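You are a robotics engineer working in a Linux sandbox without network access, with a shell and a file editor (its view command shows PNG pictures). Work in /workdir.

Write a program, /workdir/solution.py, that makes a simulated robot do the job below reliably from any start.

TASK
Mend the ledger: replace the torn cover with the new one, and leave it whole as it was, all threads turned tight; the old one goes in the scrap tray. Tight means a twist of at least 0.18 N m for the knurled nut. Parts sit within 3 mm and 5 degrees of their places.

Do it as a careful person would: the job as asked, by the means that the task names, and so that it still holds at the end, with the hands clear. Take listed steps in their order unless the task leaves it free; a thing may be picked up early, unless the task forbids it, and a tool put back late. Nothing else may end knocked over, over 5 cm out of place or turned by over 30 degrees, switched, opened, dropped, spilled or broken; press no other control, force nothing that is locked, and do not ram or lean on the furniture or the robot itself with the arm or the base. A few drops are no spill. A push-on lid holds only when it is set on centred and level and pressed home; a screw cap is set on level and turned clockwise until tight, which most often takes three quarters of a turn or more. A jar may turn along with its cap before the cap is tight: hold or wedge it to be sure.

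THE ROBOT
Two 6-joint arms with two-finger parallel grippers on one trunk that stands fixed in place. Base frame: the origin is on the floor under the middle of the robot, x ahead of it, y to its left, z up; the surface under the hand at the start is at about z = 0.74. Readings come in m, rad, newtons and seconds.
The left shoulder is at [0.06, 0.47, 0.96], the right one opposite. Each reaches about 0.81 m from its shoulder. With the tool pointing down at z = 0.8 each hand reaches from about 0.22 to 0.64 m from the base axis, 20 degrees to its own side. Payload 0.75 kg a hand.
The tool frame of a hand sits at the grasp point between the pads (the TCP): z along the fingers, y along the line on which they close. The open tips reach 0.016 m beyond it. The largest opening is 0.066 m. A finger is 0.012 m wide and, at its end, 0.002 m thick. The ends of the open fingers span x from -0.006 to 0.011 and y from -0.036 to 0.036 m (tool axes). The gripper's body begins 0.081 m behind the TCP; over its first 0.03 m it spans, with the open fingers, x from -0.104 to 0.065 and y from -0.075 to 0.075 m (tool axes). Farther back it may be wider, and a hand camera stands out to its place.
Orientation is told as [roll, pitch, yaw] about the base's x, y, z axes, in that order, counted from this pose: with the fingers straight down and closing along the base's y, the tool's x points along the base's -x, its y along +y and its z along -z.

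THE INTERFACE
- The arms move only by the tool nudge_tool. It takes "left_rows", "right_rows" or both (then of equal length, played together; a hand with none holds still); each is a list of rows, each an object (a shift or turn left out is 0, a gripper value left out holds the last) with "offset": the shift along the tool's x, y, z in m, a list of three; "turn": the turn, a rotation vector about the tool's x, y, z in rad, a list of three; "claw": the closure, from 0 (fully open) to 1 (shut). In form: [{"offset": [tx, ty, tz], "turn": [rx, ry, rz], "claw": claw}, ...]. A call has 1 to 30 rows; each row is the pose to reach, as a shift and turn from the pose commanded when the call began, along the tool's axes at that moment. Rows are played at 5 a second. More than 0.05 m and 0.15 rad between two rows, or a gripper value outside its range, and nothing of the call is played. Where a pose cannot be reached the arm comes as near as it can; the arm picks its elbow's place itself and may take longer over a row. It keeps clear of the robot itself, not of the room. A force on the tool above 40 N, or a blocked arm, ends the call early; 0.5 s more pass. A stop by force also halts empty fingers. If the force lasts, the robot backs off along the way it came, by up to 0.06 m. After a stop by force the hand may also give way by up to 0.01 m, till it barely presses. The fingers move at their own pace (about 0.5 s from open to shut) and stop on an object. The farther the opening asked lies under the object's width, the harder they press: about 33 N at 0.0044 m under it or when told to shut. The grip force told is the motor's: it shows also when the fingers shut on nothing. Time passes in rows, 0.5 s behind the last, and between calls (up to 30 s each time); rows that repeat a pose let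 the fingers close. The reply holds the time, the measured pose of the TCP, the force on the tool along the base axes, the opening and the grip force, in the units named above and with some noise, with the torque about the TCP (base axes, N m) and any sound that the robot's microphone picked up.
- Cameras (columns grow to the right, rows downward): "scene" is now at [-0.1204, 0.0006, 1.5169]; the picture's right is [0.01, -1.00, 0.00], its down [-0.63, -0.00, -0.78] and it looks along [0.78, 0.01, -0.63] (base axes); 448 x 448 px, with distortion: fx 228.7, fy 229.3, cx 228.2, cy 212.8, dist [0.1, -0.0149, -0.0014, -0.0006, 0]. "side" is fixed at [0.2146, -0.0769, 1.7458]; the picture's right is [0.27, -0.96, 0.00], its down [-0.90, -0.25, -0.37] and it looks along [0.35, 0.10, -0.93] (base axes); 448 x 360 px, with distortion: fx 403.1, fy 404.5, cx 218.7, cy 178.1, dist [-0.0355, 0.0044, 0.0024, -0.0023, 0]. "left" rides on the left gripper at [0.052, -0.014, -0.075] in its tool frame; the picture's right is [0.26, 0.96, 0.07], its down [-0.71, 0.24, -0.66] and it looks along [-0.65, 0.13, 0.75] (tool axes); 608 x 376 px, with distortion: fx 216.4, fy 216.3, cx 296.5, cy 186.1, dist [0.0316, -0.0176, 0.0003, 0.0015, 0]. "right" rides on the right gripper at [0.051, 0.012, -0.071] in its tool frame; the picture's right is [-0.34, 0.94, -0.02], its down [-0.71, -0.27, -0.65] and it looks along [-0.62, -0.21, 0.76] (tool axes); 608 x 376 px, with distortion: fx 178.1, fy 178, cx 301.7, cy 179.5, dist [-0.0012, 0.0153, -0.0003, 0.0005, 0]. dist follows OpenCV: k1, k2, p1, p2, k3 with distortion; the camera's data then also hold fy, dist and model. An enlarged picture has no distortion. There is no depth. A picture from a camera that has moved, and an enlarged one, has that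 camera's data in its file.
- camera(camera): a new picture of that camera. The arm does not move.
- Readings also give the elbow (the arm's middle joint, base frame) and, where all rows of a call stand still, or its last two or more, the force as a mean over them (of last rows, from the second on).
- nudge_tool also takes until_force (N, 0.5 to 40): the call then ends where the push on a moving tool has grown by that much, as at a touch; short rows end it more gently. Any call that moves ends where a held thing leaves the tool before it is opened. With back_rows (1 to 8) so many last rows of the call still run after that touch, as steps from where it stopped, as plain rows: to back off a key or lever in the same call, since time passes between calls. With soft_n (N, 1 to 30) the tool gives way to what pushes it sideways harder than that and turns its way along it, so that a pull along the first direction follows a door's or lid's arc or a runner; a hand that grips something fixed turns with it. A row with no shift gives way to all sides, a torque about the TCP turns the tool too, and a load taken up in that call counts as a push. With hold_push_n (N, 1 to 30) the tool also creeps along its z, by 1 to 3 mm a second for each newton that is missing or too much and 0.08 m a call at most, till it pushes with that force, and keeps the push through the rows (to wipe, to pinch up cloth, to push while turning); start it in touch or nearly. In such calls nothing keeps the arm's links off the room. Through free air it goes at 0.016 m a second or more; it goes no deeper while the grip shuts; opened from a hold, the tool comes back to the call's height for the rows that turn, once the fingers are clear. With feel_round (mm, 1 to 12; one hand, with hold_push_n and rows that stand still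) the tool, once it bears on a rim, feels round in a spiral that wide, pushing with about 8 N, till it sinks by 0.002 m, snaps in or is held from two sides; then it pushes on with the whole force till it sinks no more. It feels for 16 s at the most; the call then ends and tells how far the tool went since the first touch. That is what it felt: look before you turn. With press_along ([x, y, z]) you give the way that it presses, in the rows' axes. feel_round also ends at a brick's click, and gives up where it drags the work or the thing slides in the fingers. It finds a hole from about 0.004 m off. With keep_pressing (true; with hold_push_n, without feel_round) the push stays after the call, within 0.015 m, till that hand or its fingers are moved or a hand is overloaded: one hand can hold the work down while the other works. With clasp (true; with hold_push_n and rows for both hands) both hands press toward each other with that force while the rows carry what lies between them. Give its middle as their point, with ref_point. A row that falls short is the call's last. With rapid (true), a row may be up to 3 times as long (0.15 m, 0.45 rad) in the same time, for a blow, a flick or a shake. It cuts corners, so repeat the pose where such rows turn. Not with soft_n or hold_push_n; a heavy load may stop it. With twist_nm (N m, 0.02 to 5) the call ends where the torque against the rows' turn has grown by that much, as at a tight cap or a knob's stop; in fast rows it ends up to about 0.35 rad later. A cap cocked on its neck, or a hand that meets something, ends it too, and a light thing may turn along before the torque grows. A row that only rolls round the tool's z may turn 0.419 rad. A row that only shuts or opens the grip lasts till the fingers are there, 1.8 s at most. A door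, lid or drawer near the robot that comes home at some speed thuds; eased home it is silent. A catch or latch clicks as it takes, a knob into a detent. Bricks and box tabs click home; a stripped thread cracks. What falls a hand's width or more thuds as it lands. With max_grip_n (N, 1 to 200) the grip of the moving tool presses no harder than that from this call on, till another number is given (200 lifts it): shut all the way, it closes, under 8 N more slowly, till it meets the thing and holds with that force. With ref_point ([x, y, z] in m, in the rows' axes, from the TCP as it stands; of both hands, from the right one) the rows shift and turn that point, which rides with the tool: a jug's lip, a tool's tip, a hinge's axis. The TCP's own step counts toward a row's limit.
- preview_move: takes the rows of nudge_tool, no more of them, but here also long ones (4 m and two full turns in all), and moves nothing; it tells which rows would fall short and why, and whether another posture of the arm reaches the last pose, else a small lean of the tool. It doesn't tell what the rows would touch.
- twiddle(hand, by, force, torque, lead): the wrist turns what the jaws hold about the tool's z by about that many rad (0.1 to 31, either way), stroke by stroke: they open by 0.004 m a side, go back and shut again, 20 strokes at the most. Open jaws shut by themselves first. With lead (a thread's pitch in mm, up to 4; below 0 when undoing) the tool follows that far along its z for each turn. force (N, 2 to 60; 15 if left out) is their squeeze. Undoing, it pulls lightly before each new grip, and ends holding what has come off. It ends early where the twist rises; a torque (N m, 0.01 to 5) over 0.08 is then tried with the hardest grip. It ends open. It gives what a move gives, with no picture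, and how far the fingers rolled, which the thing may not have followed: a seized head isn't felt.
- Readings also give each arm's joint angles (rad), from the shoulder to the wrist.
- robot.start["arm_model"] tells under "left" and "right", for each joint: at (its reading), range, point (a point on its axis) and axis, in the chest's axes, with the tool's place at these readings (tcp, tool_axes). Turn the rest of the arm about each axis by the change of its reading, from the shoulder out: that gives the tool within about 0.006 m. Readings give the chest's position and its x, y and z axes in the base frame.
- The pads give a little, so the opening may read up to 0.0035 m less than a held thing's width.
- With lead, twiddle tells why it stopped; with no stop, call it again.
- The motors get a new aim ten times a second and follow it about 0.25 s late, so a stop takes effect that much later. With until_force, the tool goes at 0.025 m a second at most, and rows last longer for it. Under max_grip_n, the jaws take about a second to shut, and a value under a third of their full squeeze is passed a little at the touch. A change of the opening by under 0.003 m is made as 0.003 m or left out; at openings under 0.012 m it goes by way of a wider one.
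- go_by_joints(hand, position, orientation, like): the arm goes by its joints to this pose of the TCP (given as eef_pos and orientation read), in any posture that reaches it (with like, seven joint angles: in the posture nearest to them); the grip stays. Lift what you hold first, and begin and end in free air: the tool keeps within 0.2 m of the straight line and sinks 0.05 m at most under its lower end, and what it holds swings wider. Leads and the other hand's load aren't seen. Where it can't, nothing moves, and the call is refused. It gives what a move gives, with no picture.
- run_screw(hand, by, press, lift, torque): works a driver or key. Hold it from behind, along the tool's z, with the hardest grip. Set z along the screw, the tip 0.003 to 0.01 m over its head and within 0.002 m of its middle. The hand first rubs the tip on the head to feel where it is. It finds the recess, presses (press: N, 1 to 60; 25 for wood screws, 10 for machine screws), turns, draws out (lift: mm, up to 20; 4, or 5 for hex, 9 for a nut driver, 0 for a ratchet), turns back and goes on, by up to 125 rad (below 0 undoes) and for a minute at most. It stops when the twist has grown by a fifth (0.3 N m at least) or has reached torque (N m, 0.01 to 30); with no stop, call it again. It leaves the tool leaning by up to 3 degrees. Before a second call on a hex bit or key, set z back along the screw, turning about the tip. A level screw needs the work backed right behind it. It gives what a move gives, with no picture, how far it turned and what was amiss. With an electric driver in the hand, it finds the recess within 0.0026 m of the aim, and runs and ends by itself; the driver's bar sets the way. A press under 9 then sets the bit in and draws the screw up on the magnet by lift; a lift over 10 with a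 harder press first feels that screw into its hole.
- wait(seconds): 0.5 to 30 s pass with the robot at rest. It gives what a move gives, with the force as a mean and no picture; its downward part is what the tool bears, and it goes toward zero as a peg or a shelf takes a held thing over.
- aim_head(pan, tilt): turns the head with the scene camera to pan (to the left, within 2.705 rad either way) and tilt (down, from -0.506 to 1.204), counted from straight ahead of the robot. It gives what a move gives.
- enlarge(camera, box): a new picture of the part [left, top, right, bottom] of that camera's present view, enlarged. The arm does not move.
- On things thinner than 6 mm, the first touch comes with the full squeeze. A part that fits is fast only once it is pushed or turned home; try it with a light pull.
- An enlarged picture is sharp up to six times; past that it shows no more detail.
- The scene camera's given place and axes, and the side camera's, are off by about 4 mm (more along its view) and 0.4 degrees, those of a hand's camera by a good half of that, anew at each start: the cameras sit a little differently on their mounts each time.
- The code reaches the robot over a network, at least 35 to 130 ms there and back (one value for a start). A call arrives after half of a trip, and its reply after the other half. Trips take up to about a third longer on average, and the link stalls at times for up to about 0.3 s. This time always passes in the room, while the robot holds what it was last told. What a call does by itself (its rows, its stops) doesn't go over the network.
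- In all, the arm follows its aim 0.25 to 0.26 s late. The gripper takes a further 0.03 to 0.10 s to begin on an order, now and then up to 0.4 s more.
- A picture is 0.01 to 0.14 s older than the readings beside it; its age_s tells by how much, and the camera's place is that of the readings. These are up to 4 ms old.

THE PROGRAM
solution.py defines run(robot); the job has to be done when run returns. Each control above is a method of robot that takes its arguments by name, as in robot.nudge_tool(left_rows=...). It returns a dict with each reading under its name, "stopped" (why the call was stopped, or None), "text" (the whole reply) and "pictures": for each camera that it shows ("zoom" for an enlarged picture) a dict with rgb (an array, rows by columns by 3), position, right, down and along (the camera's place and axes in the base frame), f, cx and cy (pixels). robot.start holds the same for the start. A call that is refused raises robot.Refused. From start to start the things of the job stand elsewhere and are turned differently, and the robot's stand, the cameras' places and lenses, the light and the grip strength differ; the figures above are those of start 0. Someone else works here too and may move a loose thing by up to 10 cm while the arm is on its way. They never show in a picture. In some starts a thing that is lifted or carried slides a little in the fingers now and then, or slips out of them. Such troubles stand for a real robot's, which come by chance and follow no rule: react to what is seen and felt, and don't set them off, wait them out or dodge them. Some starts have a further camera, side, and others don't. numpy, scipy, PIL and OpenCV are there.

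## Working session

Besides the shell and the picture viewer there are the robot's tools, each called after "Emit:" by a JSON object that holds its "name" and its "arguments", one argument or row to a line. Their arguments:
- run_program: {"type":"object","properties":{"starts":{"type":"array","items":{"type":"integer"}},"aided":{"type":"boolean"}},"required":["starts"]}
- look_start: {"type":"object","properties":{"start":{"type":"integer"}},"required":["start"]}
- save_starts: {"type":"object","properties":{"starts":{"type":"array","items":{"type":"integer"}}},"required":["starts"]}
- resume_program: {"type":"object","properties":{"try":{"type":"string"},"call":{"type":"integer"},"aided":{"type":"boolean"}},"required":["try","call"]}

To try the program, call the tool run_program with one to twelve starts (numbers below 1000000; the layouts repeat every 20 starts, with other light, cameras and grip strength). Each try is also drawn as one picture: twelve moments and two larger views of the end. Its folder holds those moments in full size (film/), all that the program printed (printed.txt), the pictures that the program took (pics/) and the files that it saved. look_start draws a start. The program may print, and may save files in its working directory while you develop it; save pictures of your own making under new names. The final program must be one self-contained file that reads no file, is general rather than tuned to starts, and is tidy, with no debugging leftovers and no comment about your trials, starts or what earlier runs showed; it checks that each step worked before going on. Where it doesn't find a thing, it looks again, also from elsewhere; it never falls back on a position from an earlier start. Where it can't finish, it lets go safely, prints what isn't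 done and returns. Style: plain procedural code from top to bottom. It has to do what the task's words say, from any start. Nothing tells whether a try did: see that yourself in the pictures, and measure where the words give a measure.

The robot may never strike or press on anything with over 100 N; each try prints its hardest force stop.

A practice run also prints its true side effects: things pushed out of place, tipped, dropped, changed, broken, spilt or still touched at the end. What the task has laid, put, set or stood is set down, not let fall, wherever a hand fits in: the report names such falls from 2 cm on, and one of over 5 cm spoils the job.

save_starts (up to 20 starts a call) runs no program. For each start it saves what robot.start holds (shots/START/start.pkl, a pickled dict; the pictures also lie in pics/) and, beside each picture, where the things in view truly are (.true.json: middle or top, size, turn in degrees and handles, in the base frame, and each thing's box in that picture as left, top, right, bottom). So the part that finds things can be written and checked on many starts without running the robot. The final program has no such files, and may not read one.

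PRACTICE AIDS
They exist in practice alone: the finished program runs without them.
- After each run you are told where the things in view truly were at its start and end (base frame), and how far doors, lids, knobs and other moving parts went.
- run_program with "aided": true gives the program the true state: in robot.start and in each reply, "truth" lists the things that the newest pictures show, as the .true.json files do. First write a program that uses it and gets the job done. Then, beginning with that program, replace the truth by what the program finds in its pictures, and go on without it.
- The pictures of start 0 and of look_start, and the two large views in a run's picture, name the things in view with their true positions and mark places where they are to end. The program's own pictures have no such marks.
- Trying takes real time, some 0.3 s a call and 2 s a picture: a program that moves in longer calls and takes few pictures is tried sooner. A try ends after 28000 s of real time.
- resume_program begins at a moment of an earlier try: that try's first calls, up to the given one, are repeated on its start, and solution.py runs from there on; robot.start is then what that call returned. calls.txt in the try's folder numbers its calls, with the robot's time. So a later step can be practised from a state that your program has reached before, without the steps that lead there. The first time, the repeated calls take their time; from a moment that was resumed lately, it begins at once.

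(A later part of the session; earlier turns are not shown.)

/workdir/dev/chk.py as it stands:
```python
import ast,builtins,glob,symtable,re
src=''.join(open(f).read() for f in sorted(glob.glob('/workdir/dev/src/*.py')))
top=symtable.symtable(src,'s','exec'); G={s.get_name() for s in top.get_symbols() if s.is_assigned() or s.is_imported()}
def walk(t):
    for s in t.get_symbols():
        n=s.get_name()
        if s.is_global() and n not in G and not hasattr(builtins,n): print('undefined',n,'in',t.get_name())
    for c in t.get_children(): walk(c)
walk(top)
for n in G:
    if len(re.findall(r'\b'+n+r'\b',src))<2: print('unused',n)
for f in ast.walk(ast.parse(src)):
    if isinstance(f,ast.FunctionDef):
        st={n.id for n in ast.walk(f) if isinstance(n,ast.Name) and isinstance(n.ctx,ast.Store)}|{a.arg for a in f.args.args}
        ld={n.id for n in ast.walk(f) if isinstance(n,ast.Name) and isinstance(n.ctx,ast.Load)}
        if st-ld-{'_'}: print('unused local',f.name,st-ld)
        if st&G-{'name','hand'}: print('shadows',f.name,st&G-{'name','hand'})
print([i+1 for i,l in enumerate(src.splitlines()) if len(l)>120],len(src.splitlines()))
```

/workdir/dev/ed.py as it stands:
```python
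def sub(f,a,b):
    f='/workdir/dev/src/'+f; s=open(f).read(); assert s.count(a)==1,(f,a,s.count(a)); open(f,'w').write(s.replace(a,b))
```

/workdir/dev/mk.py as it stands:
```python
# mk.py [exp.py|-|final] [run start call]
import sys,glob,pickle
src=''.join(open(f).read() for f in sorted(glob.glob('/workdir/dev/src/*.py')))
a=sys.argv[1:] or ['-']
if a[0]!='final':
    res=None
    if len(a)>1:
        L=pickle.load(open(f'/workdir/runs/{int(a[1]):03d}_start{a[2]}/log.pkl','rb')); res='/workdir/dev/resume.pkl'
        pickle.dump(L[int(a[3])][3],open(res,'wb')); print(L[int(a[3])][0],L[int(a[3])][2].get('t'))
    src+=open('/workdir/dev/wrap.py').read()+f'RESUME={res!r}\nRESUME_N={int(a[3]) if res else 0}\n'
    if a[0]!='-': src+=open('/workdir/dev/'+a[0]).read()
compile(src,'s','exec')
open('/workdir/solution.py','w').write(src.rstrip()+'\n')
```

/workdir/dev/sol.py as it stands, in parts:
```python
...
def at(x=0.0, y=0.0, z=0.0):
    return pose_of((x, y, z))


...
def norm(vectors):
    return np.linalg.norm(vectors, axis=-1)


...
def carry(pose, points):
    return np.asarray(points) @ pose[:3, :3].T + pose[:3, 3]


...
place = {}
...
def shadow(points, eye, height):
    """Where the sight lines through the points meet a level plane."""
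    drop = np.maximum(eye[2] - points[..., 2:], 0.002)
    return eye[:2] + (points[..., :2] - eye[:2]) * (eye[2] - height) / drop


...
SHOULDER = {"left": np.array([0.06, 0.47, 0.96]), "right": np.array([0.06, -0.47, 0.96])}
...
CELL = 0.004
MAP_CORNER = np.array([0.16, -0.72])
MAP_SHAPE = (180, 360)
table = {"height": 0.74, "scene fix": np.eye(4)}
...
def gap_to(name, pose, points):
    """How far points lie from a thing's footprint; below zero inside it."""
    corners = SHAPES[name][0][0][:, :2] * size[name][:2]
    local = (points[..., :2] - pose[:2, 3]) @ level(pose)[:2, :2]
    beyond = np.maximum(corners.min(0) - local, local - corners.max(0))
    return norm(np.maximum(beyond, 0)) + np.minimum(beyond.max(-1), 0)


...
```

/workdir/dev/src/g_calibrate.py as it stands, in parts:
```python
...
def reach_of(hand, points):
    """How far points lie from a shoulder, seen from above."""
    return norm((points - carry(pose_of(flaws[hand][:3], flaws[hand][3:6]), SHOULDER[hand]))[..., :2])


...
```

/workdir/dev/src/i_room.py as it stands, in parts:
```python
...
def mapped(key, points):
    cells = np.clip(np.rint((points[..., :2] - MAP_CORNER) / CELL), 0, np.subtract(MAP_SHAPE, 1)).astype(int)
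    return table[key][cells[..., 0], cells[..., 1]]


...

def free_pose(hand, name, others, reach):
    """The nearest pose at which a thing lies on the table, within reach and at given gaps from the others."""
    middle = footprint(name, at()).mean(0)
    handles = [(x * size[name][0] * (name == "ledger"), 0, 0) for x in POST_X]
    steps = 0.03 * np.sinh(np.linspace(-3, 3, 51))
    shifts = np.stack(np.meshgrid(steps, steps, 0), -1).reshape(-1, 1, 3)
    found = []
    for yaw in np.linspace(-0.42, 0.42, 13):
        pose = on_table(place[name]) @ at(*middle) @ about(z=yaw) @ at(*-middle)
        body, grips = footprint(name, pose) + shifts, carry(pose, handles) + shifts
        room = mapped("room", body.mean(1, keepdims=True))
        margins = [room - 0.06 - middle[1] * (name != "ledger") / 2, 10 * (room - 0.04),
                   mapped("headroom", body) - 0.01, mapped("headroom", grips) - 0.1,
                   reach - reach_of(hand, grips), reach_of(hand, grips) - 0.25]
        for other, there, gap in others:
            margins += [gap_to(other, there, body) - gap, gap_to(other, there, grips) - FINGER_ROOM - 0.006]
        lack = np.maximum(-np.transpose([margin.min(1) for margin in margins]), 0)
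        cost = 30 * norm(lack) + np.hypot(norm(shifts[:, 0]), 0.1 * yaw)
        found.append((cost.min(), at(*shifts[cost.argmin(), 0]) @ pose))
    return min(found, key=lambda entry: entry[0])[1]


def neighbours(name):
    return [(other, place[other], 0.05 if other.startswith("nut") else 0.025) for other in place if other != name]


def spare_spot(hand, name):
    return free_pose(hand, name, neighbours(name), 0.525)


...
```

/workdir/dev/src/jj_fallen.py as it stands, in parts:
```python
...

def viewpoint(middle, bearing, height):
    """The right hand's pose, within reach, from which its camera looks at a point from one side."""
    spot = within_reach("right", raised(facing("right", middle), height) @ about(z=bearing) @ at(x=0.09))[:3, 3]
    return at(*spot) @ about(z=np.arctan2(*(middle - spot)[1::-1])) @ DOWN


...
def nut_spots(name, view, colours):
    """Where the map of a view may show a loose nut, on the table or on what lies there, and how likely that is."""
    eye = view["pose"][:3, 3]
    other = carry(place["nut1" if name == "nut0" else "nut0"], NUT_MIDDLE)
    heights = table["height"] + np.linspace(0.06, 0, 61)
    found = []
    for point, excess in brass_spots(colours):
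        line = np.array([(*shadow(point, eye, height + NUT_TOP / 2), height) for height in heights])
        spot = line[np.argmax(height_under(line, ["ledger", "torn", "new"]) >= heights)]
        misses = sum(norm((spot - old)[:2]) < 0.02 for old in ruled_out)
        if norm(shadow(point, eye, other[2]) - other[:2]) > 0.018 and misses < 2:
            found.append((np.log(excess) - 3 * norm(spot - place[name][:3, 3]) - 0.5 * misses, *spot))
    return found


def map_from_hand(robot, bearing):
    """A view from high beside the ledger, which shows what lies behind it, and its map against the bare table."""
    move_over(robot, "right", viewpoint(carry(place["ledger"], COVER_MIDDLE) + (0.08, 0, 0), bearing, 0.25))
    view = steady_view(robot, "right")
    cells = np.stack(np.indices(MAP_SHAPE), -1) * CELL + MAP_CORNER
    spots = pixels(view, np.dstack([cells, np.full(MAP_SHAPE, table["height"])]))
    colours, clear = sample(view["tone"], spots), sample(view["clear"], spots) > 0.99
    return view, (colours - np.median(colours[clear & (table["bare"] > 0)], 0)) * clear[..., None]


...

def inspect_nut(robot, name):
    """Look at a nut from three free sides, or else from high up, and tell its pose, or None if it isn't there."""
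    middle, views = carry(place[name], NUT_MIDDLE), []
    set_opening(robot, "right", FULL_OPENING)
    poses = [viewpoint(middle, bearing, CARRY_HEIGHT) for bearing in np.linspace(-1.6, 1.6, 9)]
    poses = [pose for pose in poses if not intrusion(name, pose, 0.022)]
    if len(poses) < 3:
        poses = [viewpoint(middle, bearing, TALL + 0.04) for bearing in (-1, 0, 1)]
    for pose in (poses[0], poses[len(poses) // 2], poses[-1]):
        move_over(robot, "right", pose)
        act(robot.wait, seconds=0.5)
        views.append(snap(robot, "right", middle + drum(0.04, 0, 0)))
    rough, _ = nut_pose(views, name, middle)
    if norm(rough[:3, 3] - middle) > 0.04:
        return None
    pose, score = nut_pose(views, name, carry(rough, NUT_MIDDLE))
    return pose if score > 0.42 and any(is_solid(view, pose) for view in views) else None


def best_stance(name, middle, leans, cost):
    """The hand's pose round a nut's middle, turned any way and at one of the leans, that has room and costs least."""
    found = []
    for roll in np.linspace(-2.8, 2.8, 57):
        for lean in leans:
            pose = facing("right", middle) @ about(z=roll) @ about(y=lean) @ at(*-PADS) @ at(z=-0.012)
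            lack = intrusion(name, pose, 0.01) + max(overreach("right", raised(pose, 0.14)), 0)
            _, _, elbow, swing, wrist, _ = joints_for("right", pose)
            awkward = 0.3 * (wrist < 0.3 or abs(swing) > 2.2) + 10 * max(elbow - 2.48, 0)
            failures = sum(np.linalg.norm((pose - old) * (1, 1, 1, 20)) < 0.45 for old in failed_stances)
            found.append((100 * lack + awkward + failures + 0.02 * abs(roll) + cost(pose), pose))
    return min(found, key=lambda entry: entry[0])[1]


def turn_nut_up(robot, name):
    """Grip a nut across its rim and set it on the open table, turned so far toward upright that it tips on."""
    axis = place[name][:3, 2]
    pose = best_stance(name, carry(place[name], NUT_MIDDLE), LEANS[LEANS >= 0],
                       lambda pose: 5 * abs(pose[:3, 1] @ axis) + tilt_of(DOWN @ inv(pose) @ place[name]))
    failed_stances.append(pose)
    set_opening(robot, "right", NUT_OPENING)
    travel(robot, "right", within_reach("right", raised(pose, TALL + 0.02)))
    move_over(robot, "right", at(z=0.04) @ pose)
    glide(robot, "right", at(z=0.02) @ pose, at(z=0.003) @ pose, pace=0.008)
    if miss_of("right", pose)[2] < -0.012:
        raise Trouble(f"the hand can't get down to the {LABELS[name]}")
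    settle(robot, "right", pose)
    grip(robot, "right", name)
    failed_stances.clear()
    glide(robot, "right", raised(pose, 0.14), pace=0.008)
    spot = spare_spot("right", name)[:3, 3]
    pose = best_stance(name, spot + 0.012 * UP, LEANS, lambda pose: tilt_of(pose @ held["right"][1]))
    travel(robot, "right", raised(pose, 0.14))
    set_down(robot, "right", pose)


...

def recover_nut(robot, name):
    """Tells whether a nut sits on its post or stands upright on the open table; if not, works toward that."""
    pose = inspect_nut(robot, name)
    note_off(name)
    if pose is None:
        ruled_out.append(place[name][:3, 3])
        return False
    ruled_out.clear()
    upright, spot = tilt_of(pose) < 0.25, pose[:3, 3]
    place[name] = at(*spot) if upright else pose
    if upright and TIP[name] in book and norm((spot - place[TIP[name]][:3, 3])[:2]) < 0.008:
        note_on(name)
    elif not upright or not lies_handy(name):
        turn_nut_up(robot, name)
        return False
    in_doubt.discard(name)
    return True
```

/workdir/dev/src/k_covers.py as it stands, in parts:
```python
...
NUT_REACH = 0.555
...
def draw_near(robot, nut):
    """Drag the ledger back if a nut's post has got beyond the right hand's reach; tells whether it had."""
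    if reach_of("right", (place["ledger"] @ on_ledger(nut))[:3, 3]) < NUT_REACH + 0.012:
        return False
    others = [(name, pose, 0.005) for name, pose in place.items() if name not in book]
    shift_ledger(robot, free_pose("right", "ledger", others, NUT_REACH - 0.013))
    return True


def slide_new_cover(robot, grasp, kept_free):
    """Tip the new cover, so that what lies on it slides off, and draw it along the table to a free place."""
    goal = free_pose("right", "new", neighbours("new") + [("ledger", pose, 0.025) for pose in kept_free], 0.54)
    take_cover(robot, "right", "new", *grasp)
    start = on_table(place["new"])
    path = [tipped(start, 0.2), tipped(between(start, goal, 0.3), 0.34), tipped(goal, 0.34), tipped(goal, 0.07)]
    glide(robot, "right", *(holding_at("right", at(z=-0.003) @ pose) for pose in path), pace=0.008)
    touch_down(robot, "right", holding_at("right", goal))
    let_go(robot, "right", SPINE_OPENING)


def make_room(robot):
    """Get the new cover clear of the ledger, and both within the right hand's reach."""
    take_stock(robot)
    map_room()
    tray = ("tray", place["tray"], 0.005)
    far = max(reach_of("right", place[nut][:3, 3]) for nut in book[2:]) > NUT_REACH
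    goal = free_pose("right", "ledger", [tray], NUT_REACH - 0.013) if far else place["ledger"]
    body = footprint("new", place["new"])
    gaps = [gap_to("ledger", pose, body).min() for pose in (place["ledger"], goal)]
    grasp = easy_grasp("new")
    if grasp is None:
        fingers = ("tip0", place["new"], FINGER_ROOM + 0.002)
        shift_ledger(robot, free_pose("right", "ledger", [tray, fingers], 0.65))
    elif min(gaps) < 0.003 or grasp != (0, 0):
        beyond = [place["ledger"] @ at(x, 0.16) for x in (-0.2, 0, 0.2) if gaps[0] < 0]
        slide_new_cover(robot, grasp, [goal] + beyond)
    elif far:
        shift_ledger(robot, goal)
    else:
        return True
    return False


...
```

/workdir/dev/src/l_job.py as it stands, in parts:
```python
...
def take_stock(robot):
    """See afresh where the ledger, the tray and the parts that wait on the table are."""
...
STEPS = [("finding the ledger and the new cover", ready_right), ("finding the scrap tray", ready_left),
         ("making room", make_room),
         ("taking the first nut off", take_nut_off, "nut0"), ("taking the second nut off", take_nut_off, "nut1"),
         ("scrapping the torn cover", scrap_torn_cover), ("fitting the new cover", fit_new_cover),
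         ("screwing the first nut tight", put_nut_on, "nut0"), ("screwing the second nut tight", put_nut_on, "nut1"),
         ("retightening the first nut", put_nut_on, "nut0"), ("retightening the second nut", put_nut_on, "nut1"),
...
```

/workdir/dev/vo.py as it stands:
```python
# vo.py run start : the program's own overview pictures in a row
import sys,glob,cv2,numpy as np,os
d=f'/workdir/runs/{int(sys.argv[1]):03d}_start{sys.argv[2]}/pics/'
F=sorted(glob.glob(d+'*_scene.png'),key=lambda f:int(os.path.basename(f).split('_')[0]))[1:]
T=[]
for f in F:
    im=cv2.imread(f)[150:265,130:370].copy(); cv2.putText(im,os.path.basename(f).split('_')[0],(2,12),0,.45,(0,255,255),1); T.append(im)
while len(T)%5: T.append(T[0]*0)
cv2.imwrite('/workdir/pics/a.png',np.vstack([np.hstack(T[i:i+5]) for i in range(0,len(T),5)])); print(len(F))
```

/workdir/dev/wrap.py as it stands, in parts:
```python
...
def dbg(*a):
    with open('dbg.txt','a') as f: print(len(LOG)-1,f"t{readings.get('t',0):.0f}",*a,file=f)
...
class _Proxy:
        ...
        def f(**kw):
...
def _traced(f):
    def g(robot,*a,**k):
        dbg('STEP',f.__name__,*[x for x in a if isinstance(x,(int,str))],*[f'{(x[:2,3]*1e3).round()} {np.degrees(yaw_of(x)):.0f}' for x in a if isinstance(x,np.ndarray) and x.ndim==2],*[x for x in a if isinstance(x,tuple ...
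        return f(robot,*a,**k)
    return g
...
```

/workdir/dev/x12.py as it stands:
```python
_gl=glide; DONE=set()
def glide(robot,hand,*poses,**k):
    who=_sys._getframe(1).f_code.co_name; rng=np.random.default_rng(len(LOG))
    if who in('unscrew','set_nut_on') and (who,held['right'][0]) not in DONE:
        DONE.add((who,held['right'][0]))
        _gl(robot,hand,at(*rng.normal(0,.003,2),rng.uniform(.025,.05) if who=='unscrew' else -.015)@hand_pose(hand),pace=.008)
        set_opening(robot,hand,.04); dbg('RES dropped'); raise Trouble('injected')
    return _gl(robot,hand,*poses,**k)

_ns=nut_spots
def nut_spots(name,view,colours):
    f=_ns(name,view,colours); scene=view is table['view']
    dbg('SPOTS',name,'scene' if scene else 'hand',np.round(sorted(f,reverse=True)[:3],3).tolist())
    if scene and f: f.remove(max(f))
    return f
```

```bash
cd /workdir/dev; for s in 693009 6 15; do echo == $s; grep -n "SPOTS\|RES\|Setback\|Trouble\|TROUBLE" ../runs/067_start$s/dbg.txt | cut -d: -f2- | cut -c1-150 | head -$([ $s = 693009 ] && echo 14 || echo 34); done; python vo.py 67 6
```

```text
== 693009
157 t215 RES dropped
157 t215 TROUBLE injected see_through>attempt>take_nut_off>unscrew>glide
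169 t225 SPOTS nut0 scene [[-0.242, 0.404, -0.19, 0.784], [-1.533, 0.474, -0.293, 0.738]]
173 t233 SPOTS nut0 hand [[-1.132, 0.399, -0.183, 0.784]]
177 t237 SPOTS nut0 hand [[-0.596, 0.404, -0.191, 0.784]]
230 t309 SPOTS nut0 scene [[-0.065, 0.51, -0.452, 0.738], [-1.554, 0.474, -0.293, 0.738]]
234 t320 SPOTS nut0 hand []
238 t325 SPOTS nut0 hand []
266 t355 SPOTS nut0 scene [[-0.54, 0.514, -0.452, 0.738], [-1.534, 0.474, -0.293, 0.738]]
270 t367 SPOTS nut0 hand []
274 t371 SPOTS nut0 hand []
302 t400 SPOTS nut0 scene [[-0.551, 0.514, -0.452, 0.738]]
306 t412 SPOTS nut0 hand []
310 t417 SPOTS nut0 hand []
== 6
194 t265 TROUBLE the right hand was stopped: stopped in row 1 (right hand): the held thing left the tool; the commanded pose is now the measured one s
206 t274 SPOTS nut0 scene [[-0.52, 0.37, -0.126, 0.785]]
210 t281 SPOTS nut0 hand [[-0.455, 0.36, -0.119, 0.785]]
214 t286 SPOTS nut0 hand [[-0.35, 0.366, -0.129, 0.785], [-2.436, 0.778, -0.267, 0.739], [-2.715, 0.813, -0.122, 0.739]]
246 t332 TROUBLE the right hand was stopped: stopped in row 20 (right hand): the held thing left the tool; the commanded pose is now the measured one 
313 t416 SPOTS nut0 scene [[-0.298, 0.439, -0.388, 0.739]]
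317 t422 SPOTS nut0 hand [[-1.901, 0.485, -0.22, 0.744]]
321 t427 SPOTS nut0 hand [[-0.459, 0.434, -0.391, 0.739], [-2.346, 0.782, -0.266, 0.739], [-2.712, 0.817, -0.126, 0.739]]
330 t431 SPOTS nut0 scene [[-0.308, 0.439, -0.388, 0.739]]
334 t438 SPOTS nut0 hand [[-1.897, 0.485, -0.22, 0.744]]
338 t442 SPOTS nut0 hand [[-0.562, 0.43, -0.388, 0.739], [-2.283, 0.782, -0.266, 0.739], [-2.707, 0.817, -0.126, 0.739]]
395 t553 RES dropped
395 t553 TROUBLE injected see_through>attempt>take_nut_off>unscrew>glide
407 t563 SPOTS nut0 scene [[-0.314, 0.439, -0.388, 0.739], [-1.401, 0.462, -0.098, 0.773]]
411 t569 SPOTS nut0 hand [[-1.865, 0.485, -0.22, 0.745]]
415 t574 SPOTS nut0 hand [[-0.897, 0.43, -0.388, 0.739], [-1.104, 0.46, -0.097, 0.773], [-2.319, 0.782, -0.266, 0.739]]
415 t574 SPOTS nut1 scene [[-0.718, 0.462, -0.098, 0.773]]
419 t578 SPOTS nut1 hand [[-0.7, 0.462, -0.093, 0.773]]
423 t583 SPOTS nut1 hand [[-0.435, 0.46, -0.097, 0.773], [-2.343, 0.782, -0.266, 0.739], [-2.369, 0.817, -0.126, 0.739]]
447 t620 TROUBLE the right hand was stopped: stopped in row 7 (right hand): the held thing left the tool; the commanded pose is now the measured one s
459 t628 SPOTS nut0 scene [[-0.312, 0.439, -0.388, 0.739], [-1.455, 0.462, -0.098, 0.773]]
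463 t635 SPOTS nut0 hand [[-1.794, 0.462, -0.093, 0.773]]
467 t639 SPOTS nut0 hand [[-1.102, 0.459, -0.097, 0.773], [-1.22, 0.43, -0.384, 0.739], [-2.418, 0.782, -0.266, 0.739]]
467 t639 SPOTS nut1 scene [[-1.218, 0.439, -0.388, 0.739]]
471 t644 SPOTS nut1 hand [[-1.852, 0.485, -0.219, 0.745]]
475 t648 SPOTS nut1 hand [[-1.868, 0.43, -0.388, 0.739], [-2.353, 0.782, -0.266, 0.739], [-2.437, 0.817, -0.122, 0.739]]
500 t677 SPOTS nut0 scene [[-0.584, 0.462, -0.098, 0.773], [-1.17, 0.439, -0.388, 0.739]]
504 t684 SPOTS nut0 hand [[-0.396, 0.455, -0.093, 0.773]]
508 t688 SPOTS nut0 hand [[-0.211, 0.46, -0.097, 0.773], [-2.04, 0.43, -0.384, 0.739], [-2.292, 0.782, -0.266, 0.739]]
508 t688 SPOTS nut1 scene [[-0.814, 0.439, -0.388, 0.739]]
512 t693 SPOTS nut1 hand [[-1.874, 0.485, -0.22, 0.744]]
516 t697 SPOTS nut1 hand [[-2.113, 0.782, -0.266, 0.739], [-2.388, 0.817, -0.126, 0.739]]
541 t726 SPOTS nut0 scene [[-0.577, 0.462, -0.098, 0.773], [-1.172, 0.439, -0.388, 0.739]]
545 t732 SPOTS nut0 hand [[-0.374, 0.455, -0.093, 0.773]]
== 15
175 t247 RES dropped
175 t247 TROUBLE injected see_through>attempt>take_nut_off>unscrew>glide
187 t257 SPOTS nut0 scene [[-0.656, 0.394, -0.157, 0.781], [-2.71, 0.855, -0.131, 0.737]]
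191 t264 SPOTS nut0 hand [[-2.525, 0.869, -0.109, 0.737], [-2.659, 0.853, -0.281, 0.737]]
195 t269 SPOTS nut0 hand [[-0.651, 0.39, -0.159, 0.781], [-2.454, 0.78, -0.307, 0.737]]
247 t342 SPOTS nut0 scene [[-0.178, 0.577, -0.452, 0.737], [-2.227, 0.341, -0.299, 0.741], [-2.514, 0.855, -0.131, 0.737]]
251 t349 SPOTS nut0 hand [[-2.131, 0.853, -0.281, 0.737], [-2.363, 0.869, -0.109, 0.737]]
255 t354 SPOTS nut0 hand [[-1.856, 0.78, -0.307, 0.737]]
278 t376 SPOTS nut0 scene [[-0.915, 0.577, -0.452, 0.737], [-1.812, 0.855, -0.131, 0.737]]
282 t383 SPOTS nut0 hand [[-1.394, 0.853, -0.281, 0.737], [-1.659, 0.869, -0.109, 0.737]]
286 t388 SPOTS nut0 hand [[-1.625, 0.78, -0.306, 0.737]]
309 t412 SPOTS nut0 scene [[-1.141, 0.577, -0.452, 0.737], [-1.68, 0.855, -0.131, 0.737]]
313 t419 SPOTS nut0 hand [[-1.505, 0.869, -0.109, 0.737], [-1.648, 0.853, -0.281, 0.737]]
317 t424 SPOTS nut0 hand [[-1.86, 0.78, -0.306, 0.737]]
340 t448 SPOTS nut0 scene [[-1.298, 0.855, -0.131, 0.737], [-1.517, 0.577, -0.452, 0.737]]
344 t455 SPOTS nut0 hand [[-1.499, 0.869, -0.109, 0.737], [-2.201, 0.853, -0.281, 0.737]]
348 t460 SPOTS nut0 hand [[-2.292, 0.78, -0.307, 0.737]]
372 t485 SPOTS nut0 scene [[-1.3, 0.855, -0.131, 0.737], [-1.515, 0.577, -0.452, 0.737]]
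376 t492 SPOTS nut0 hand [[-2.209, 0.853, -0.281, 0.737]]
380 t497 SPOTS nut0 hand [[-2.287, 0.78, -0.307, 0.737]]
404 t523 SPOTS nut0 scene [[-0.174, 0.577, -0.452, 0.737], [-2.515, 0.855, -0.131, 0.737]]
408 t530 SPOTS nut0 hand [[-2.138, 0.853, -0.281, 0.737], [-2.337, 0.869, -0.109, 0.737]]
412 t535 SPOTS nut0 hand [[-1.88, 0.78, -0.307, 0.737]]
471 t651 RES dropped
471 t651 TROUBLE injected see_through>attempt>take_nut_off>unscrew>glide
483 t660 SPOTS nut0 scene [[-0.917, 0.577, -0.452, 0.737], [-1.226, 0.491, -0.287, 0.781], [-1.809, 0.855, -0.131, 0.737]]
487 t667 SPOTS nut0 hand [[-1.169, 0.488, -0.285, 0.781], [-1.402, 0.853, -0.281, 0.737], [-1.626, 0.869, -0.109, 0.737]]
491 t672 SPOTS nut0 hand [[-1.122, 0.78, -0.307, 0.737]]
491 t672 SPOTS nut1 scene [[-0.519, 0.491, -0.287, 0.781], [-0.89, 0.577, -0.452, 0.737], [-1.928, 0.487, -0.422, 0.741]]
515 t699 SPOTS nut0 scene [[-1.22, 0.491, -0.287, 0.781], [-1.819, 0.855, -0.131, 0.737]]
519 t706 SPOTS nut0 hand [[-1.16, 0.488, -0.285, 0.781], [-1.415, 0.853, -0.281, 0.737], [-1.657, 0.869, -0.109, 0.737]]
523 t711 SPOTS nut0 hand [[-1.153, 0.78, -0.307, 0.737]]
523 t711 SPOTS nut1 scene [[-0.171, 0.577, -0.452, 0.737], [-0.917, 0.491, -0.287, 0.781], [-2.524, 0.855, -0.131, 0.737]]
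647 t870 SPOTS nut0 scene [[-0.908, 0.577, -0.452, 0.737], [-1.827, 0.855, -0.131, 0.737], [-2.398, 0.451, 0.26, 0.752]]
38
```

```bash
cd /workdir/dev; python - <<'E'
from ed import sub
sub('jj_fallen.py','''        if norm(shadow(point, eye, other[2]) - other[:2]) > 0.018 and misses < 2:''','''        if norm(shadow(point, eye, other[2]) - other[:2]) > 0.018 and misses < 2 and reach_of("right", spot) < 0.72:''')
s=open('x12.py').read().replace("if scene and f: f.remove(max(f))","if scene: f=[c for c in f if gap_to('ledger',place['ledger'],np.array(c[1:]))>.04]")
open('x12.py','w').write(s)
E
python mk.py final; python chk.py; python mk.py x12.py
```

```text
unused run
[] 2028
```

Emit:
{"name": "run_program", "arguments": {
  "starts": [693009,6,15],
  "aided": true
}}

```text
start 693009: the program ran to its end; ended at 2192 s after 1579 calls; force stops 0; side effects: none; picture: runs/068_start693009/film.png
truly, at the start (base frame, m): back board middle [0.47, -0.127, 0.763], turned -96.0 degrees; page section middle [0.47, -0.128, 0.744], turned -96.0 degrees; page section middle [0.47, -0.128, 0.753], turned -96.0 degrees; page section middle [0.47, -0.128, 0.761], turned -96.0 degrees; new cover middle [0.444, -0.33, 0.743], turned -79.0 degrees; knurled nut middle [0.403, -0.183, 0.789], turned -96.0 degrees; knurled nut middle [0.525, -0.195, 0.789], turned -96.0 degrees; torn cover middle [0.47, -0.127, 0.774], turned -96.0 degrees; scrap tray top [0.535, 0.224, 0.739], turned -70.0 degrees; scrap tray middle [0.535, 0.224, 0.752], turned -70.0 degrees; partition middle [0.628, -0.638, 0.818], turned -89.0 degrees; partition middle [0.674, -0.636, 0.818], turned -89.0 degrees
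truly, at the end (base frame, m): back board middle [0.465, -0.141, 0.763], turned -105.0 degrees; page section middle [0.465, -0.143, 0.744], turned -105.0 degrees; page section middle [0.465, -0.142, 0.753], turned -105.0 degrees; page section middle [0.466, -0.142, 0.761], turned -105.0 degrees; new cover middle [0.466, -0.141, 0.774], turned -104.0 degrees; knurled nut middle [0.39, -0.186, 0.789], turned 165.0 degrees; knurled nut middle [0.509, -0.217, 0.789], turned 74.0 degrees; torn cover middle [0.535, 0.222, 0.747], turned 110.0 degrees; scrap tray top [0.535, 0.224, 0.739], turned -70.0 degrees; guide card middle [0.412, 0.599, 0.793], turned -89.0 degrees; guide card middle [0.412, 0.638, 0.793], turned -89.0 degrees; guide card middle [0.411, 0.677, 0.793], turned -89.0 degrees; guide card middle [0.41, 0.716, 0.793], turned -89.0 degrees; guide card middle [0.41, 0.755, 0.793], turned -89.0 degrees; guide stand middle [0.41, 0.716, 0.749], turned -89.0 degrees; grooved shelf middle [0.45, -0.713, 0.754], turned -98.0 degrees

start 6: the program ran to its end; ended at 772 s after 636 calls; force stops 0; side effects: none; picture: runs/068_start6/film.png
truly, at the start (base frame, m): back board middle [0.437, -0.03, 0.778], turned -74.0 degrees; page section middle [0.438, -0.032, 0.758], turned -74.0 degrees; page section middle [0.438, -0.032, 0.767], turned -74.0 degrees; page section middle [0.438, -0.031, 0.776], turned -74.0 degrees; new cover middle [0.434, -0.175, 0.755], turned -75.0 degrees; knurled nut middle [0.395, -0.107, 0.807], turned -34.0 degrees; knurled nut middle [0.514, -0.073, 0.806], turned 74.0 degrees; torn cover middle [0.437, -0.03, 0.789], turned -74.0 degrees; scrap tray top [0.567, 0.321, 0.751], turned -100.0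 degrees; scrap tray middle [0.567, 0.321, 0.764], turned -100.0 degrees
truly, at the end (base frame, m): back board middle [0.412, -0.06, 0.776], turned -89.0 degrees; page section middle [0.412, -0.061, 0.756], turned -89.0 degrees; page section middle [0.412, -0.061, 0.765], turned -89.0 degrees; page section middle [0.413, -0.061, 0.774], turned -89.0 degrees; new cover middle [0.432, -0.253, 0.756], turned -83.0 degrees; knurled nut middle [0.403, -0.389, 0.755], turned -161.0 degrees; knurled nut middle [0.589, 0.087, 0.761], turned 82.0 degrees; torn cover middle [0.412, -0.059, 0.787], turned -89.0 degrees; scrap tray top [0.567, 0.321, 0.751], turned -100.0 degrees; guide card middle [0.445, 0.643, 0.804], turned -95.0 degrees; guide card middle [0.448, 0.682, 0.804], turned -95.0 degrees; partition middle [0.527, -0.61, 0.829], turned -95.0 degrees; grooved shelf middle [0.352, -0.702, 0.768], turned -102.0 degrees; guide card middle [0.451, 0.721, 0.804], turned -95.0 degrees; partition middle [0.572, -0.615, 0.829], turned -95.0 degrees; guide card middle [0.455, 0.759, 0.804], turned -95.0 degrees
Not done: taking the second nut off, scrapping the torn cover, fitting the new cover, screwing the first nut tight, screwing the second nut tight, retightening the first nut, retightening the second nut, putting the ledger back in its place

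start 15: the program ran to its end; ended at 2166 s after 1597 calls; force stops 0; side effects: none; picture: runs/068_start15/film.png
truly, at the start (base frame, m): back board middle [0.467, -0.163, 0.76], turned -142.0 degrees; page section middle [0.465, -0.165, 0.741], turned -142.0 degrees; page section middle [0.465, -0.164, 0.75], turned -142.0 degrees; page section middle [0.465, -0.164, 0.758], turned -142.0 degrees; new cover middle [0.446, -0.294, 0.738], turned -104.0 degrees; knurled nut middle [0.383, -0.154, 0.785], turned 51.0 degrees; knurled nut middle [0.456, -0.246, 0.786], turned -142.0 degrees; torn cover middle [0.467, -0.163, 0.77], turned -142.0 degrees; scrap tray top [0.525, 0.177, 0.735], turned -102.0 degrees; scrap tray middle [0.525, 0.177, 0.748], turned -102.0 degrees; partition middle [0.531, -0.655, 0.814], turned -96.0 degrees; partition middle [0.577, -0.66, 0.814], turned -96.0 degrees
truly, at the end (base frame, m): back board middle [0.464, -0.183, 0.757], turned -142.0 degrees; page section middle [0.463, -0.184, 0.738], turned -142.0 degrees; page section middle [0.463, -0.184, 0.747], turned -142.0 degrees; page section middle [0.464, -0.184, 0.755], turned -142.0 degrees; new cover middle [0.465, -0.183, 0.767], turned -142.0 degrees; knurled nut middle [0.381, -0.174, 0.782], turned -47.0 degrees; knurled nut middle [0.453, -0.266, 0.782], turned -44.0 degrees; torn cover middle [0.525, 0.177, 0.742], turned 78.0 degrees; scrap tray top [0.525, 0.177, 0.735], turned -102.0 degrees; guide card middle [0.464, 0.609, 0.781], turned -96.0 degrees; guide card middle [0.467, 0.643, 0.781], turned -96.0 degrees; guide card middle [0.471, 0.677, 0.781], turned -96.0 degrees; grooved shelf middle [0.363, -0.714, 0.75],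 turned -96.0 degrees; partition middle [0.531, -0.655, 0.814], turned -96.0 degrees; guide card middle [0.474, 0.711, 0.781], turned -96.0 degrees; guide card middle [0.478, 0.745, 0.781], turned -96.0 degrees
```

```bash
cd /workdir/dev; cp -r src src_bak68; python - <<'E'
from ed import sub
import re
sub('i_room.py','''def free_pose(hand, name, others, reach):
    """The nearest pose at which a thing lies on the table, within reach and at given gaps from the others."""''','''def free_pose(name, others, reaches):
    """The nearest pose at which a thing lies on the table, at given gaps from the others and within given reaches."""''')
sub('i_room.py','''mapped("headroom", grips) - 0.1,
                   reach - reach_of(hand, grips), reach_of(hand, grips) - 0.25]
''','''mapped("headroom", grips) - 0.1]
        for hand, reach in reaches.items():
            margins += [reach - reach_of(hand, grips), reach_of(hand, grips) - 0.25]
''')
sub('i_room.py','''    return free_pose(hand, name, neighbours(name), 0.525)''','''    """The nearest free spot for a hand; the left one lays a nut where the right one can lean to it."""
    relayed = hand == "left" and name.startswith("nut")
    return free_pose(name, neighbours(name), {"left": 0.56, "right": 0.645} if relayed else {hand: 0.525})''')
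sub('k_covers.py','free_pose("right", "ledger", others, NUT_REACH - 0.013)','free_pose("ledger", others, {"right": NUT_REACH - 0.013})')
sub('k_covers.py','free_pose("right", "new", neighbours("new") + [("ledger", pose, 0.025) for pose in kept_free], 0.54)','free_pose("new", neighbours("new") + [("ledger", pose, 0.025) for pose in kept_free], {"right": 0.54})')
sub('k_covers.py','free_pose("right", "ledger", [tray], NUT_REACH - 0.013)','free_pose("ledger", [tray], {"right": NUT_REACH - 0.013})')
sub('k_covers.py','free_pose("right", "ledger", [tray, fingers], 0.65)','free_pose("ledger", [tray, fingers], {"right": 0.65})')
s=open('src/jj_fallen.py').read()
def body(name):
    i=s.index('def '+name+'('); j=s.index('\n\n\ndef ',i); return s[i:j]
for f in ('viewpoint','inspect_nut','best_stance','turn_nut_up'):
    b=body(f); s=s.replace(b,b.replace('"right"','hand'))
s=s.replace('def viewpoint(middle','def viewpoint(hand, middle').replace('[viewpoint(middle','[viewpoint(hand, middle').replace('viewpoint(carry(','viewpoint("right", carry(')
s=s.replace("The right hand's pose, within reach, from","A hand's pose, within reach, from")
s=s.replace('inspect_nut(robot, name)','inspect_nut(robot, hand, name)').replace('best_stance(name,','best_stance(hand, name,').replace('turn_nut_up(robot, name)','turn_nut_up(robot, hand, name)')
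s=s.replace('''        if norm(shadow(point, eye, other[2]) - other[:2]) > 0.018 and misses < 2 and reach_of("right", spot) < 0.72:''','''        reach = min(reach_of(hand, spot) for hand in SHOULDER)
        if norm(shadow(point, eye, other[2]) - other[:2]) > 0.018 and misses < 2 and reach < 0.72:''')
s=s.replace('''def recover_nut(robot, name):''','''def hand_for(spot):
    """The right hand, unless the left is nearer to a spot that is far from it, or fairly far and behind the ledger."""
    limit = 0.6 if gap_to("ledger", place["ledger"], spot) < 0.035 else 0.675
    return "left" if reach_of("right", spot) > max(reach_of("left", spot), limit) else "right"


def recover_nut(robot, name):''')
s=s.replace('''    pose = inspect_nut(robot, hand, name)
''','''    hand = hand_for(place[name][:3, 3])
    pose = inspect_nut(robot, hand, name)
''')
open('src/jj_fallen.py','w').write(s)
E
python mk.py final; python chk.py; grep -n '"right"' src/jj_fallen.py | cut -c1-150
cat > x13.py <<'E'

_rng=np.random.default_rng(3); _ss=spare_spot; _ST=[0]
def _carry_to(robot,hand,name,goal):
    global spare_spot
    pose=inspect_nut(robot,hand,name)
    if pose is None: dbg('STAGE unseen',hand); return False
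    place[name]=pose; spare_spot=lambda h,n:goal
    try: turn_nut_up(robot,hand,name)
    finally: spare_spot=_ss
    return True
def stage1(robot,name):
    take_stock(robot); g=_ss('left',name); dbg('STAGE relay',g[:3,3],reach_of('left',g[:3,3]),reach_of('right',g[:3,3]))
    return _carry_to(robot,'right',name,g)
def stage2(robot,name):
    take_stock(robot); _ST[0]+=1
    X,Y=np.indices(MAP_SHAPE); P=np.dstack([X*CELL+MAP_CORNER[0],Y*CELL+MAP_CORNER[1],0*X+table['height']])
    gl=gap_to('ledger',place['ledger'],P)
    ok=(table['headroom']>.06)&(table['room']>.04)&(gl>.028)&(gl<(.034 if _ST[0]%2==0 else .12))&(gap_to('tray',place['tray'],P)>.03)&(reach_of('left',P)<.66)
    ok2=ok&(reach_of('right',P)>(.6 if _ST[0]%2==0 else .7)); C=P[ok2 if ok2.any() else ok]
    if not len(C): dbg('STAGE none'); return True
    p=C[_rng.integers(len(C))]; dbg('STAGE far',p,hand_for(p))
    return _carry_to(robot,'left',name,at(*p))
STEPS[4:]=[('stage',stage1,'nut0'),('stage',stage2,'nut0'),('recover',_traced(take_nut_off),'nut0')]*2
E
python mk.py x13.py
```

```text
unused run
[] 2039
113:    move_over(robot, "right", viewpoint("right", carry(place["ledger"], COVER_MIDDLE) + (0.08, 0, 0), bearing, 0.25))
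114:    view = steady_view(robot, "right")
191:    headroom = mapped("headroom", carry(facing("right", spot), HAND_HULL)).min()
192:    roomy = gap > 0.033 and headroom > 0.01 and reach_of("right", spot) < NUT_REACH + 0.012
193:    return roomy or norm((spare_spot("right", name) - place[name])[:2, 3]) < 0.015
199:    return "left" if reach_of("right", spot) > max(reach_of("left", spot), limit) else "right"
```

Emit:
{"name": "run_program", "arguments": {
  "starts": [6,4,12,19,0],
  "aided": true
}}

```text
start 6: the program ran to its end; ended at 902 s after 710 calls; force stops 0; side effects: none; picture: runs/069_start6/film.png
truly, at the start (base frame, m): back board middle [0.437, -0.03, 0.778], turned -74.0 degrees; page section middle [0.438, -0.032, 0.758], turned -74.0 degrees; page section middle [0.438, -0.032, 0.767], turned -74.0 degrees; page section middle [0.438, -0.031, 0.776], turned -74.0 degrees; new cover middle [0.434, -0.175, 0.755], turned -75.0 degrees; knurled nut middle [0.395, -0.107, 0.807], turned -34.0 degrees; knurled nut middle [0.514, -0.073, 0.806], turned 74.0 degrees; torn cover middle [0.437, -0.03, 0.789], turned -74.0 degrees; scrap tray top [0.567, 0.321, 0.751], turned -100.0 degrees; scrap tray middle [0.567, 0.321, 0.764], turned -100.0 degrees
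truly, at the end (base frame, m): back board middle [0.42, -0.043, 0.776], turned -95.0 degrees; page section middle [0.42, -0.045, 0.756], turned -95.0 degrees; page section middle [0.42, -0.044, 0.765], turned -95.0 degrees; page section middle [0.42, -0.044, 0.774], turned -95.0 degrees; new cover middle [0.432, -0.252, 0.756], turned -83.0 degrees; knurled nut middle [0.322, -0.153, 0.755], turned -120.0 degrees; knurled nut middle [0.477, -0.111, 0.802], turned 53.0 degrees; torn cover middle [0.421, -0.043, 0.787], turned -96.0 degrees; scrap tray top [0.567, 0.321, 0.751], turned -100.0 degrees; guide card middle [0.445, 0.643, 0.804], turned -95.0 degrees; guide card middle [0.448, 0.682, 0.804], turned -95.0 degrees; partition middle [0.527, -0.61, 0.829], turned -95.0 degrees; grooved shelf middle [0.352, -0.702, 0.768], turned -102.0 degrees; guide card middle [0.451, 0.721, 0.804], turned -95.0 degrees; partition middle [0.572, -0.615, 0.829], turned -95.0 degrees; guide card middle [0.455, 0.759, 0.804], turned -95.0 degrees
Not done: stage, recover, stage, stage, recover

start 4: the program ran to its end; ended at 829 s after 691 calls; force stops 0; side effects: none; picture: runs/069_start4/film.png
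truly, at the start (base frame, m): back board middle [0.414, -0.066, 0.775], turned -82.0 degrees; page section middle [0.415, -0.067, 0.756], turned -82.0 degrees; page section middle [0.415, -0.067, 0.765], turned -82.0 degrees; new cover middle [0.452, -0.14, 0.751], turned -73.0 degrees; knurled nut middle [0.362, -0.135, 0.803], turned -74.0 degrees; knurled nut middle [0.483, -0.119, 0.803], turned -148.0 degrees; torn cover middle [0.414, -0.066, 0.786], turned -82.0 degrees; scrap tray top [0.434, 0.426, 0.748], turned -62.0 degrees; scrap tray middle [0.434, 0.426, 0.762], turned -62.0 degrees
truly, at the end (base frame, m): back board middle [0.402, -0.09, 0.771], turned -92.0 degrees; page section middle [0.401, -0.092, 0.752], turned -92.0 degrees; page section middle [0.401, -0.092, 0.761], turned -92.0 degrees; page section middle [0.401, -0.092, 0.77], turned -92.0 degrees; new cover middle [0.455, -0.298, 0.751], turned -82.0 degrees; knurled nut middle [0.355, -0.181, 0.756], turned -172.0 degrees; knurled nut middle [0.46, -0.155, 0.799], turned -158.0 degrees; torn cover middle [0.401, -0.09, 0.782], turned -92.0 degrees; scrap tray top [0.434, 0.426, 0.748], turned -62.0 degrees; guide card middle [0.32, 0.692, 0.795], turned -84.0 degrees; guide card middle [0.316, 0.726, 0.795], turned -84.0 degrees; scrap tray middle [0.434, 0.426, 0.762], turned -62.0 degrees; guide card middle [0.313, 0.761, 0.795], turned -84.0 degrees; grooved shelf middle [0.469, -0.604, 0.764], turned -82.0 degrees; guide card middle [0.309, 0.795, 0.795], turned -84.0 degrees; guide stand middle [0.309, 0.797, 0.756], turned -84.0 degrees
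Not done: stage, recover, stage, stage, recover

start 12: the program ran to its end; ended at 847 s after 604 calls; force stops 0; side effects: none; picture: runs/069_start12/film.png
truly, at the start (base frame, m): back board middle [0.453, -0.012, 0.767], turned -103.0 degrees; page section middle [0.452, -0.013, 0.748], turned -103.0 degrees; page section middle [0.452, -0.013, 0.757], turned -103.0 degrees; page section middle [0.452, -0.013, 0.765], turned -103.0 degrees; new cover middle [0.408, -0.293, 0.748], turned -93.0 degrees; knurled nut middle [0.38, -0.057, 0.792], turned -103.0 degrees; knurled nut middle [0.497, -0.085, 0.793], turned -158.0 degrees; torn cover middle [0.453, -0.012, 0.777], turned -103.0 degrees; scrap tray top [0.511, 0.241, 0.744], turned -98.0 degrees; scrap tray middle [0.511, 0.241, 0.759], turned -98.0 degrees
truly, at the end (base frame, m): back board middle [0.434, -0.024, 0.767], turned -110.0 degrees; page section middle [0.433, -0.025, 0.748], turned -110.0 degrees; page section middle [0.433, -0.025, 0.757], turned -110.0 degrees; page section middle [0.433, -0.025, 0.765], turned -110.0 degrees; new cover middle [0.408, -0.293, 0.748], turned -93.0 degrees; knurled nut middle [0.334, -0.141, 0.747], turned 167.0 degrees; knurled nut middle [0.47, -0.102, 0.793], turned -165.0 degrees; torn cover middle [0.434, -0.024, 0.778], turned -110.0 degrees; scrap tray top [0.512, 0.244, 0.744], turned -97.0 degrees; guide card middle [0.382, 0.578, 0.797], turned -93.0 degrees; guide card middle [0.384, 0.617, 0.797], turned -93.0 degrees; guide card middle [0.386, 0.656, 0.797], turned -93.0 degrees; guide card middle [0.388, 0.695, 0.797], turned -93.0 degrees; guide card middle [0.39, 0.734, 0.797], turned -93.0 degrees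; partition middle [0.513, -0.668, 0.823], turned -93.0 degrees; guide stand middle [0.388, 0.695, 0.754], turned -93.0 degrees

start 19: the program ran to its end; ended at 367 s after 278 calls; force stops 0; side effects: ar nut0 is still touched; picture: runs/069_start19/film.png
truly, at the start (base frame, m): back board middle [0.423, 0.062, 0.772], turned -93.0 degrees; page section middle [0.423, 0.061, 0.752], turned -93.0 degrees; page section middle [0.423, 0.061, 0.761], turned -93.0 degrees; page section middle [0.423, 0.061, 0.77], turned -93.0 degrees; new cover middle [0.58, -0.249, 0.752], turned -83.0 degrees; knurled nut middle [0.358, 0.004, 0.8], turned 123.0 degrees; knurled nut middle [0.481, -0.004, 0.799], turned -169.0 degrees; torn cover middle [0.423, 0.062, 0.783], turned -93.0 degrees; scrap tray top [0.481, 0.324, 0.748], turned -84.0 degrees; scrap tray middle [0.481, 0.324, 0.76], turned -84.0 degrees
truly, at the end (base frame, m): back board middle [0.38, 0.02, 0.772], turned -116.0 degrees; page section middle [0.379, 0.019, 0.752], turned -116.0 degrees; page section middle [0.379, 0.019, 0.761], turned -116.0 degrees; new cover middle [0.58, -0.249, 0.752], turned -83.0 degrees; knurled nut middle [0.331, -0.085, 0.867], turned 29.0 degrees; knurled nut middle [0.409, -0.063, 0.799], turned 168.0 degrees; torn cover middle [0.379, 0.02, 0.783], turned -115.0 degrees; scrap tray top [0.481, 0.324, 0.748], turned -84.0 degrees; partition middle [0.534, -0.617, 0.827], turned -95.0 degrees; grooved shelf middle [0.356, -0.696, 0.765], turned -107.0 degrees; partition middle [0.58, -0.621, 0.827], turned -95.0 degrees; partition middle [0.523, -0.751, 0.827], turned -95.0 degrees; partition stand middle [0.552, -0.685, 0.757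], turned -95.0 degrees; scrap tray middle [0.481, 0.324, 0.76], turned -84.0 degrees
KeyError('right')

start 0: the program ran to its end; ended at 886 s after 738 calls; force stops 0; side effects: none; picture: runs/069_start0/film.png
truly, at the start (base frame, m): back board middle [0.547, -0.125, 0.772], turned -79.0 degrees; page section middle [0.547, -0.127, 0.751], turned -79.0 degrees; page section middle [0.547, -0.127, 0.76], turned -79.0 degrees; page section middle [0.547, -0.126, 0.77], turned -79.0 degrees; new cover middle [0.577, -0.276, 0.748], turned -85.0 degrees; knurled nut middle [0.495, -0.201, 0.801], turned -79.0 degrees; knurled nut middle [0.623, -0.177, 0.802], turned -144.0 degrees; torn cover middle [0.547, -0.125, 0.783], turned -79.0 degrees; scrap tray top [0.544, 0.266, 0.743], turned -95.0 degrees
truly, at the end (base frame, m): back board middle [0.499, -0.137, 0.769], turned -103.0 degrees; page section middle [0.499, -0.139, 0.749], turned -103.0 degrees; page section middle [0.499, -0.139, 0.758], turned -103.0 degrees; page section middle [0.499, -0.139, 0.768], turned -103.0 degrees; new cover middle [0.582, -0.364, 0.748], turned -90.0 degrees; knurled nut middle [0.413, -0.242, 0.748], turned -78.0 degrees; knurled nut middle [0.548, -0.217, 0.798], turned -168.0 degrees; torn cover middle [0.5, -0.137, 0.781], turned -103.0 degrees; scrap tray top [0.544, 0.266, 0.743], turned -95.0 degrees; guide card middle [0.465, 0.54, 0.795], turned -90.0 degrees; guide card middle [0.465, 0.577, 0.795], turned -90.0 degrees; guide card middle [0.465, 0.615, 0.795], turned -90.0 degrees; guide card middle [0.465, 0.652, 0.795], turned -90.0 degrees; guide card middle [0.465, 0.69, 0.795], turned -90.0 degrees; guide stand middle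 [0.465, 0.654, 0.753], turned -90.0 degrees; guide card middle [0.465, 0.727, 0.795], turned -90.0 degrees
Not done: stage, recover, stage, stage, recover
```

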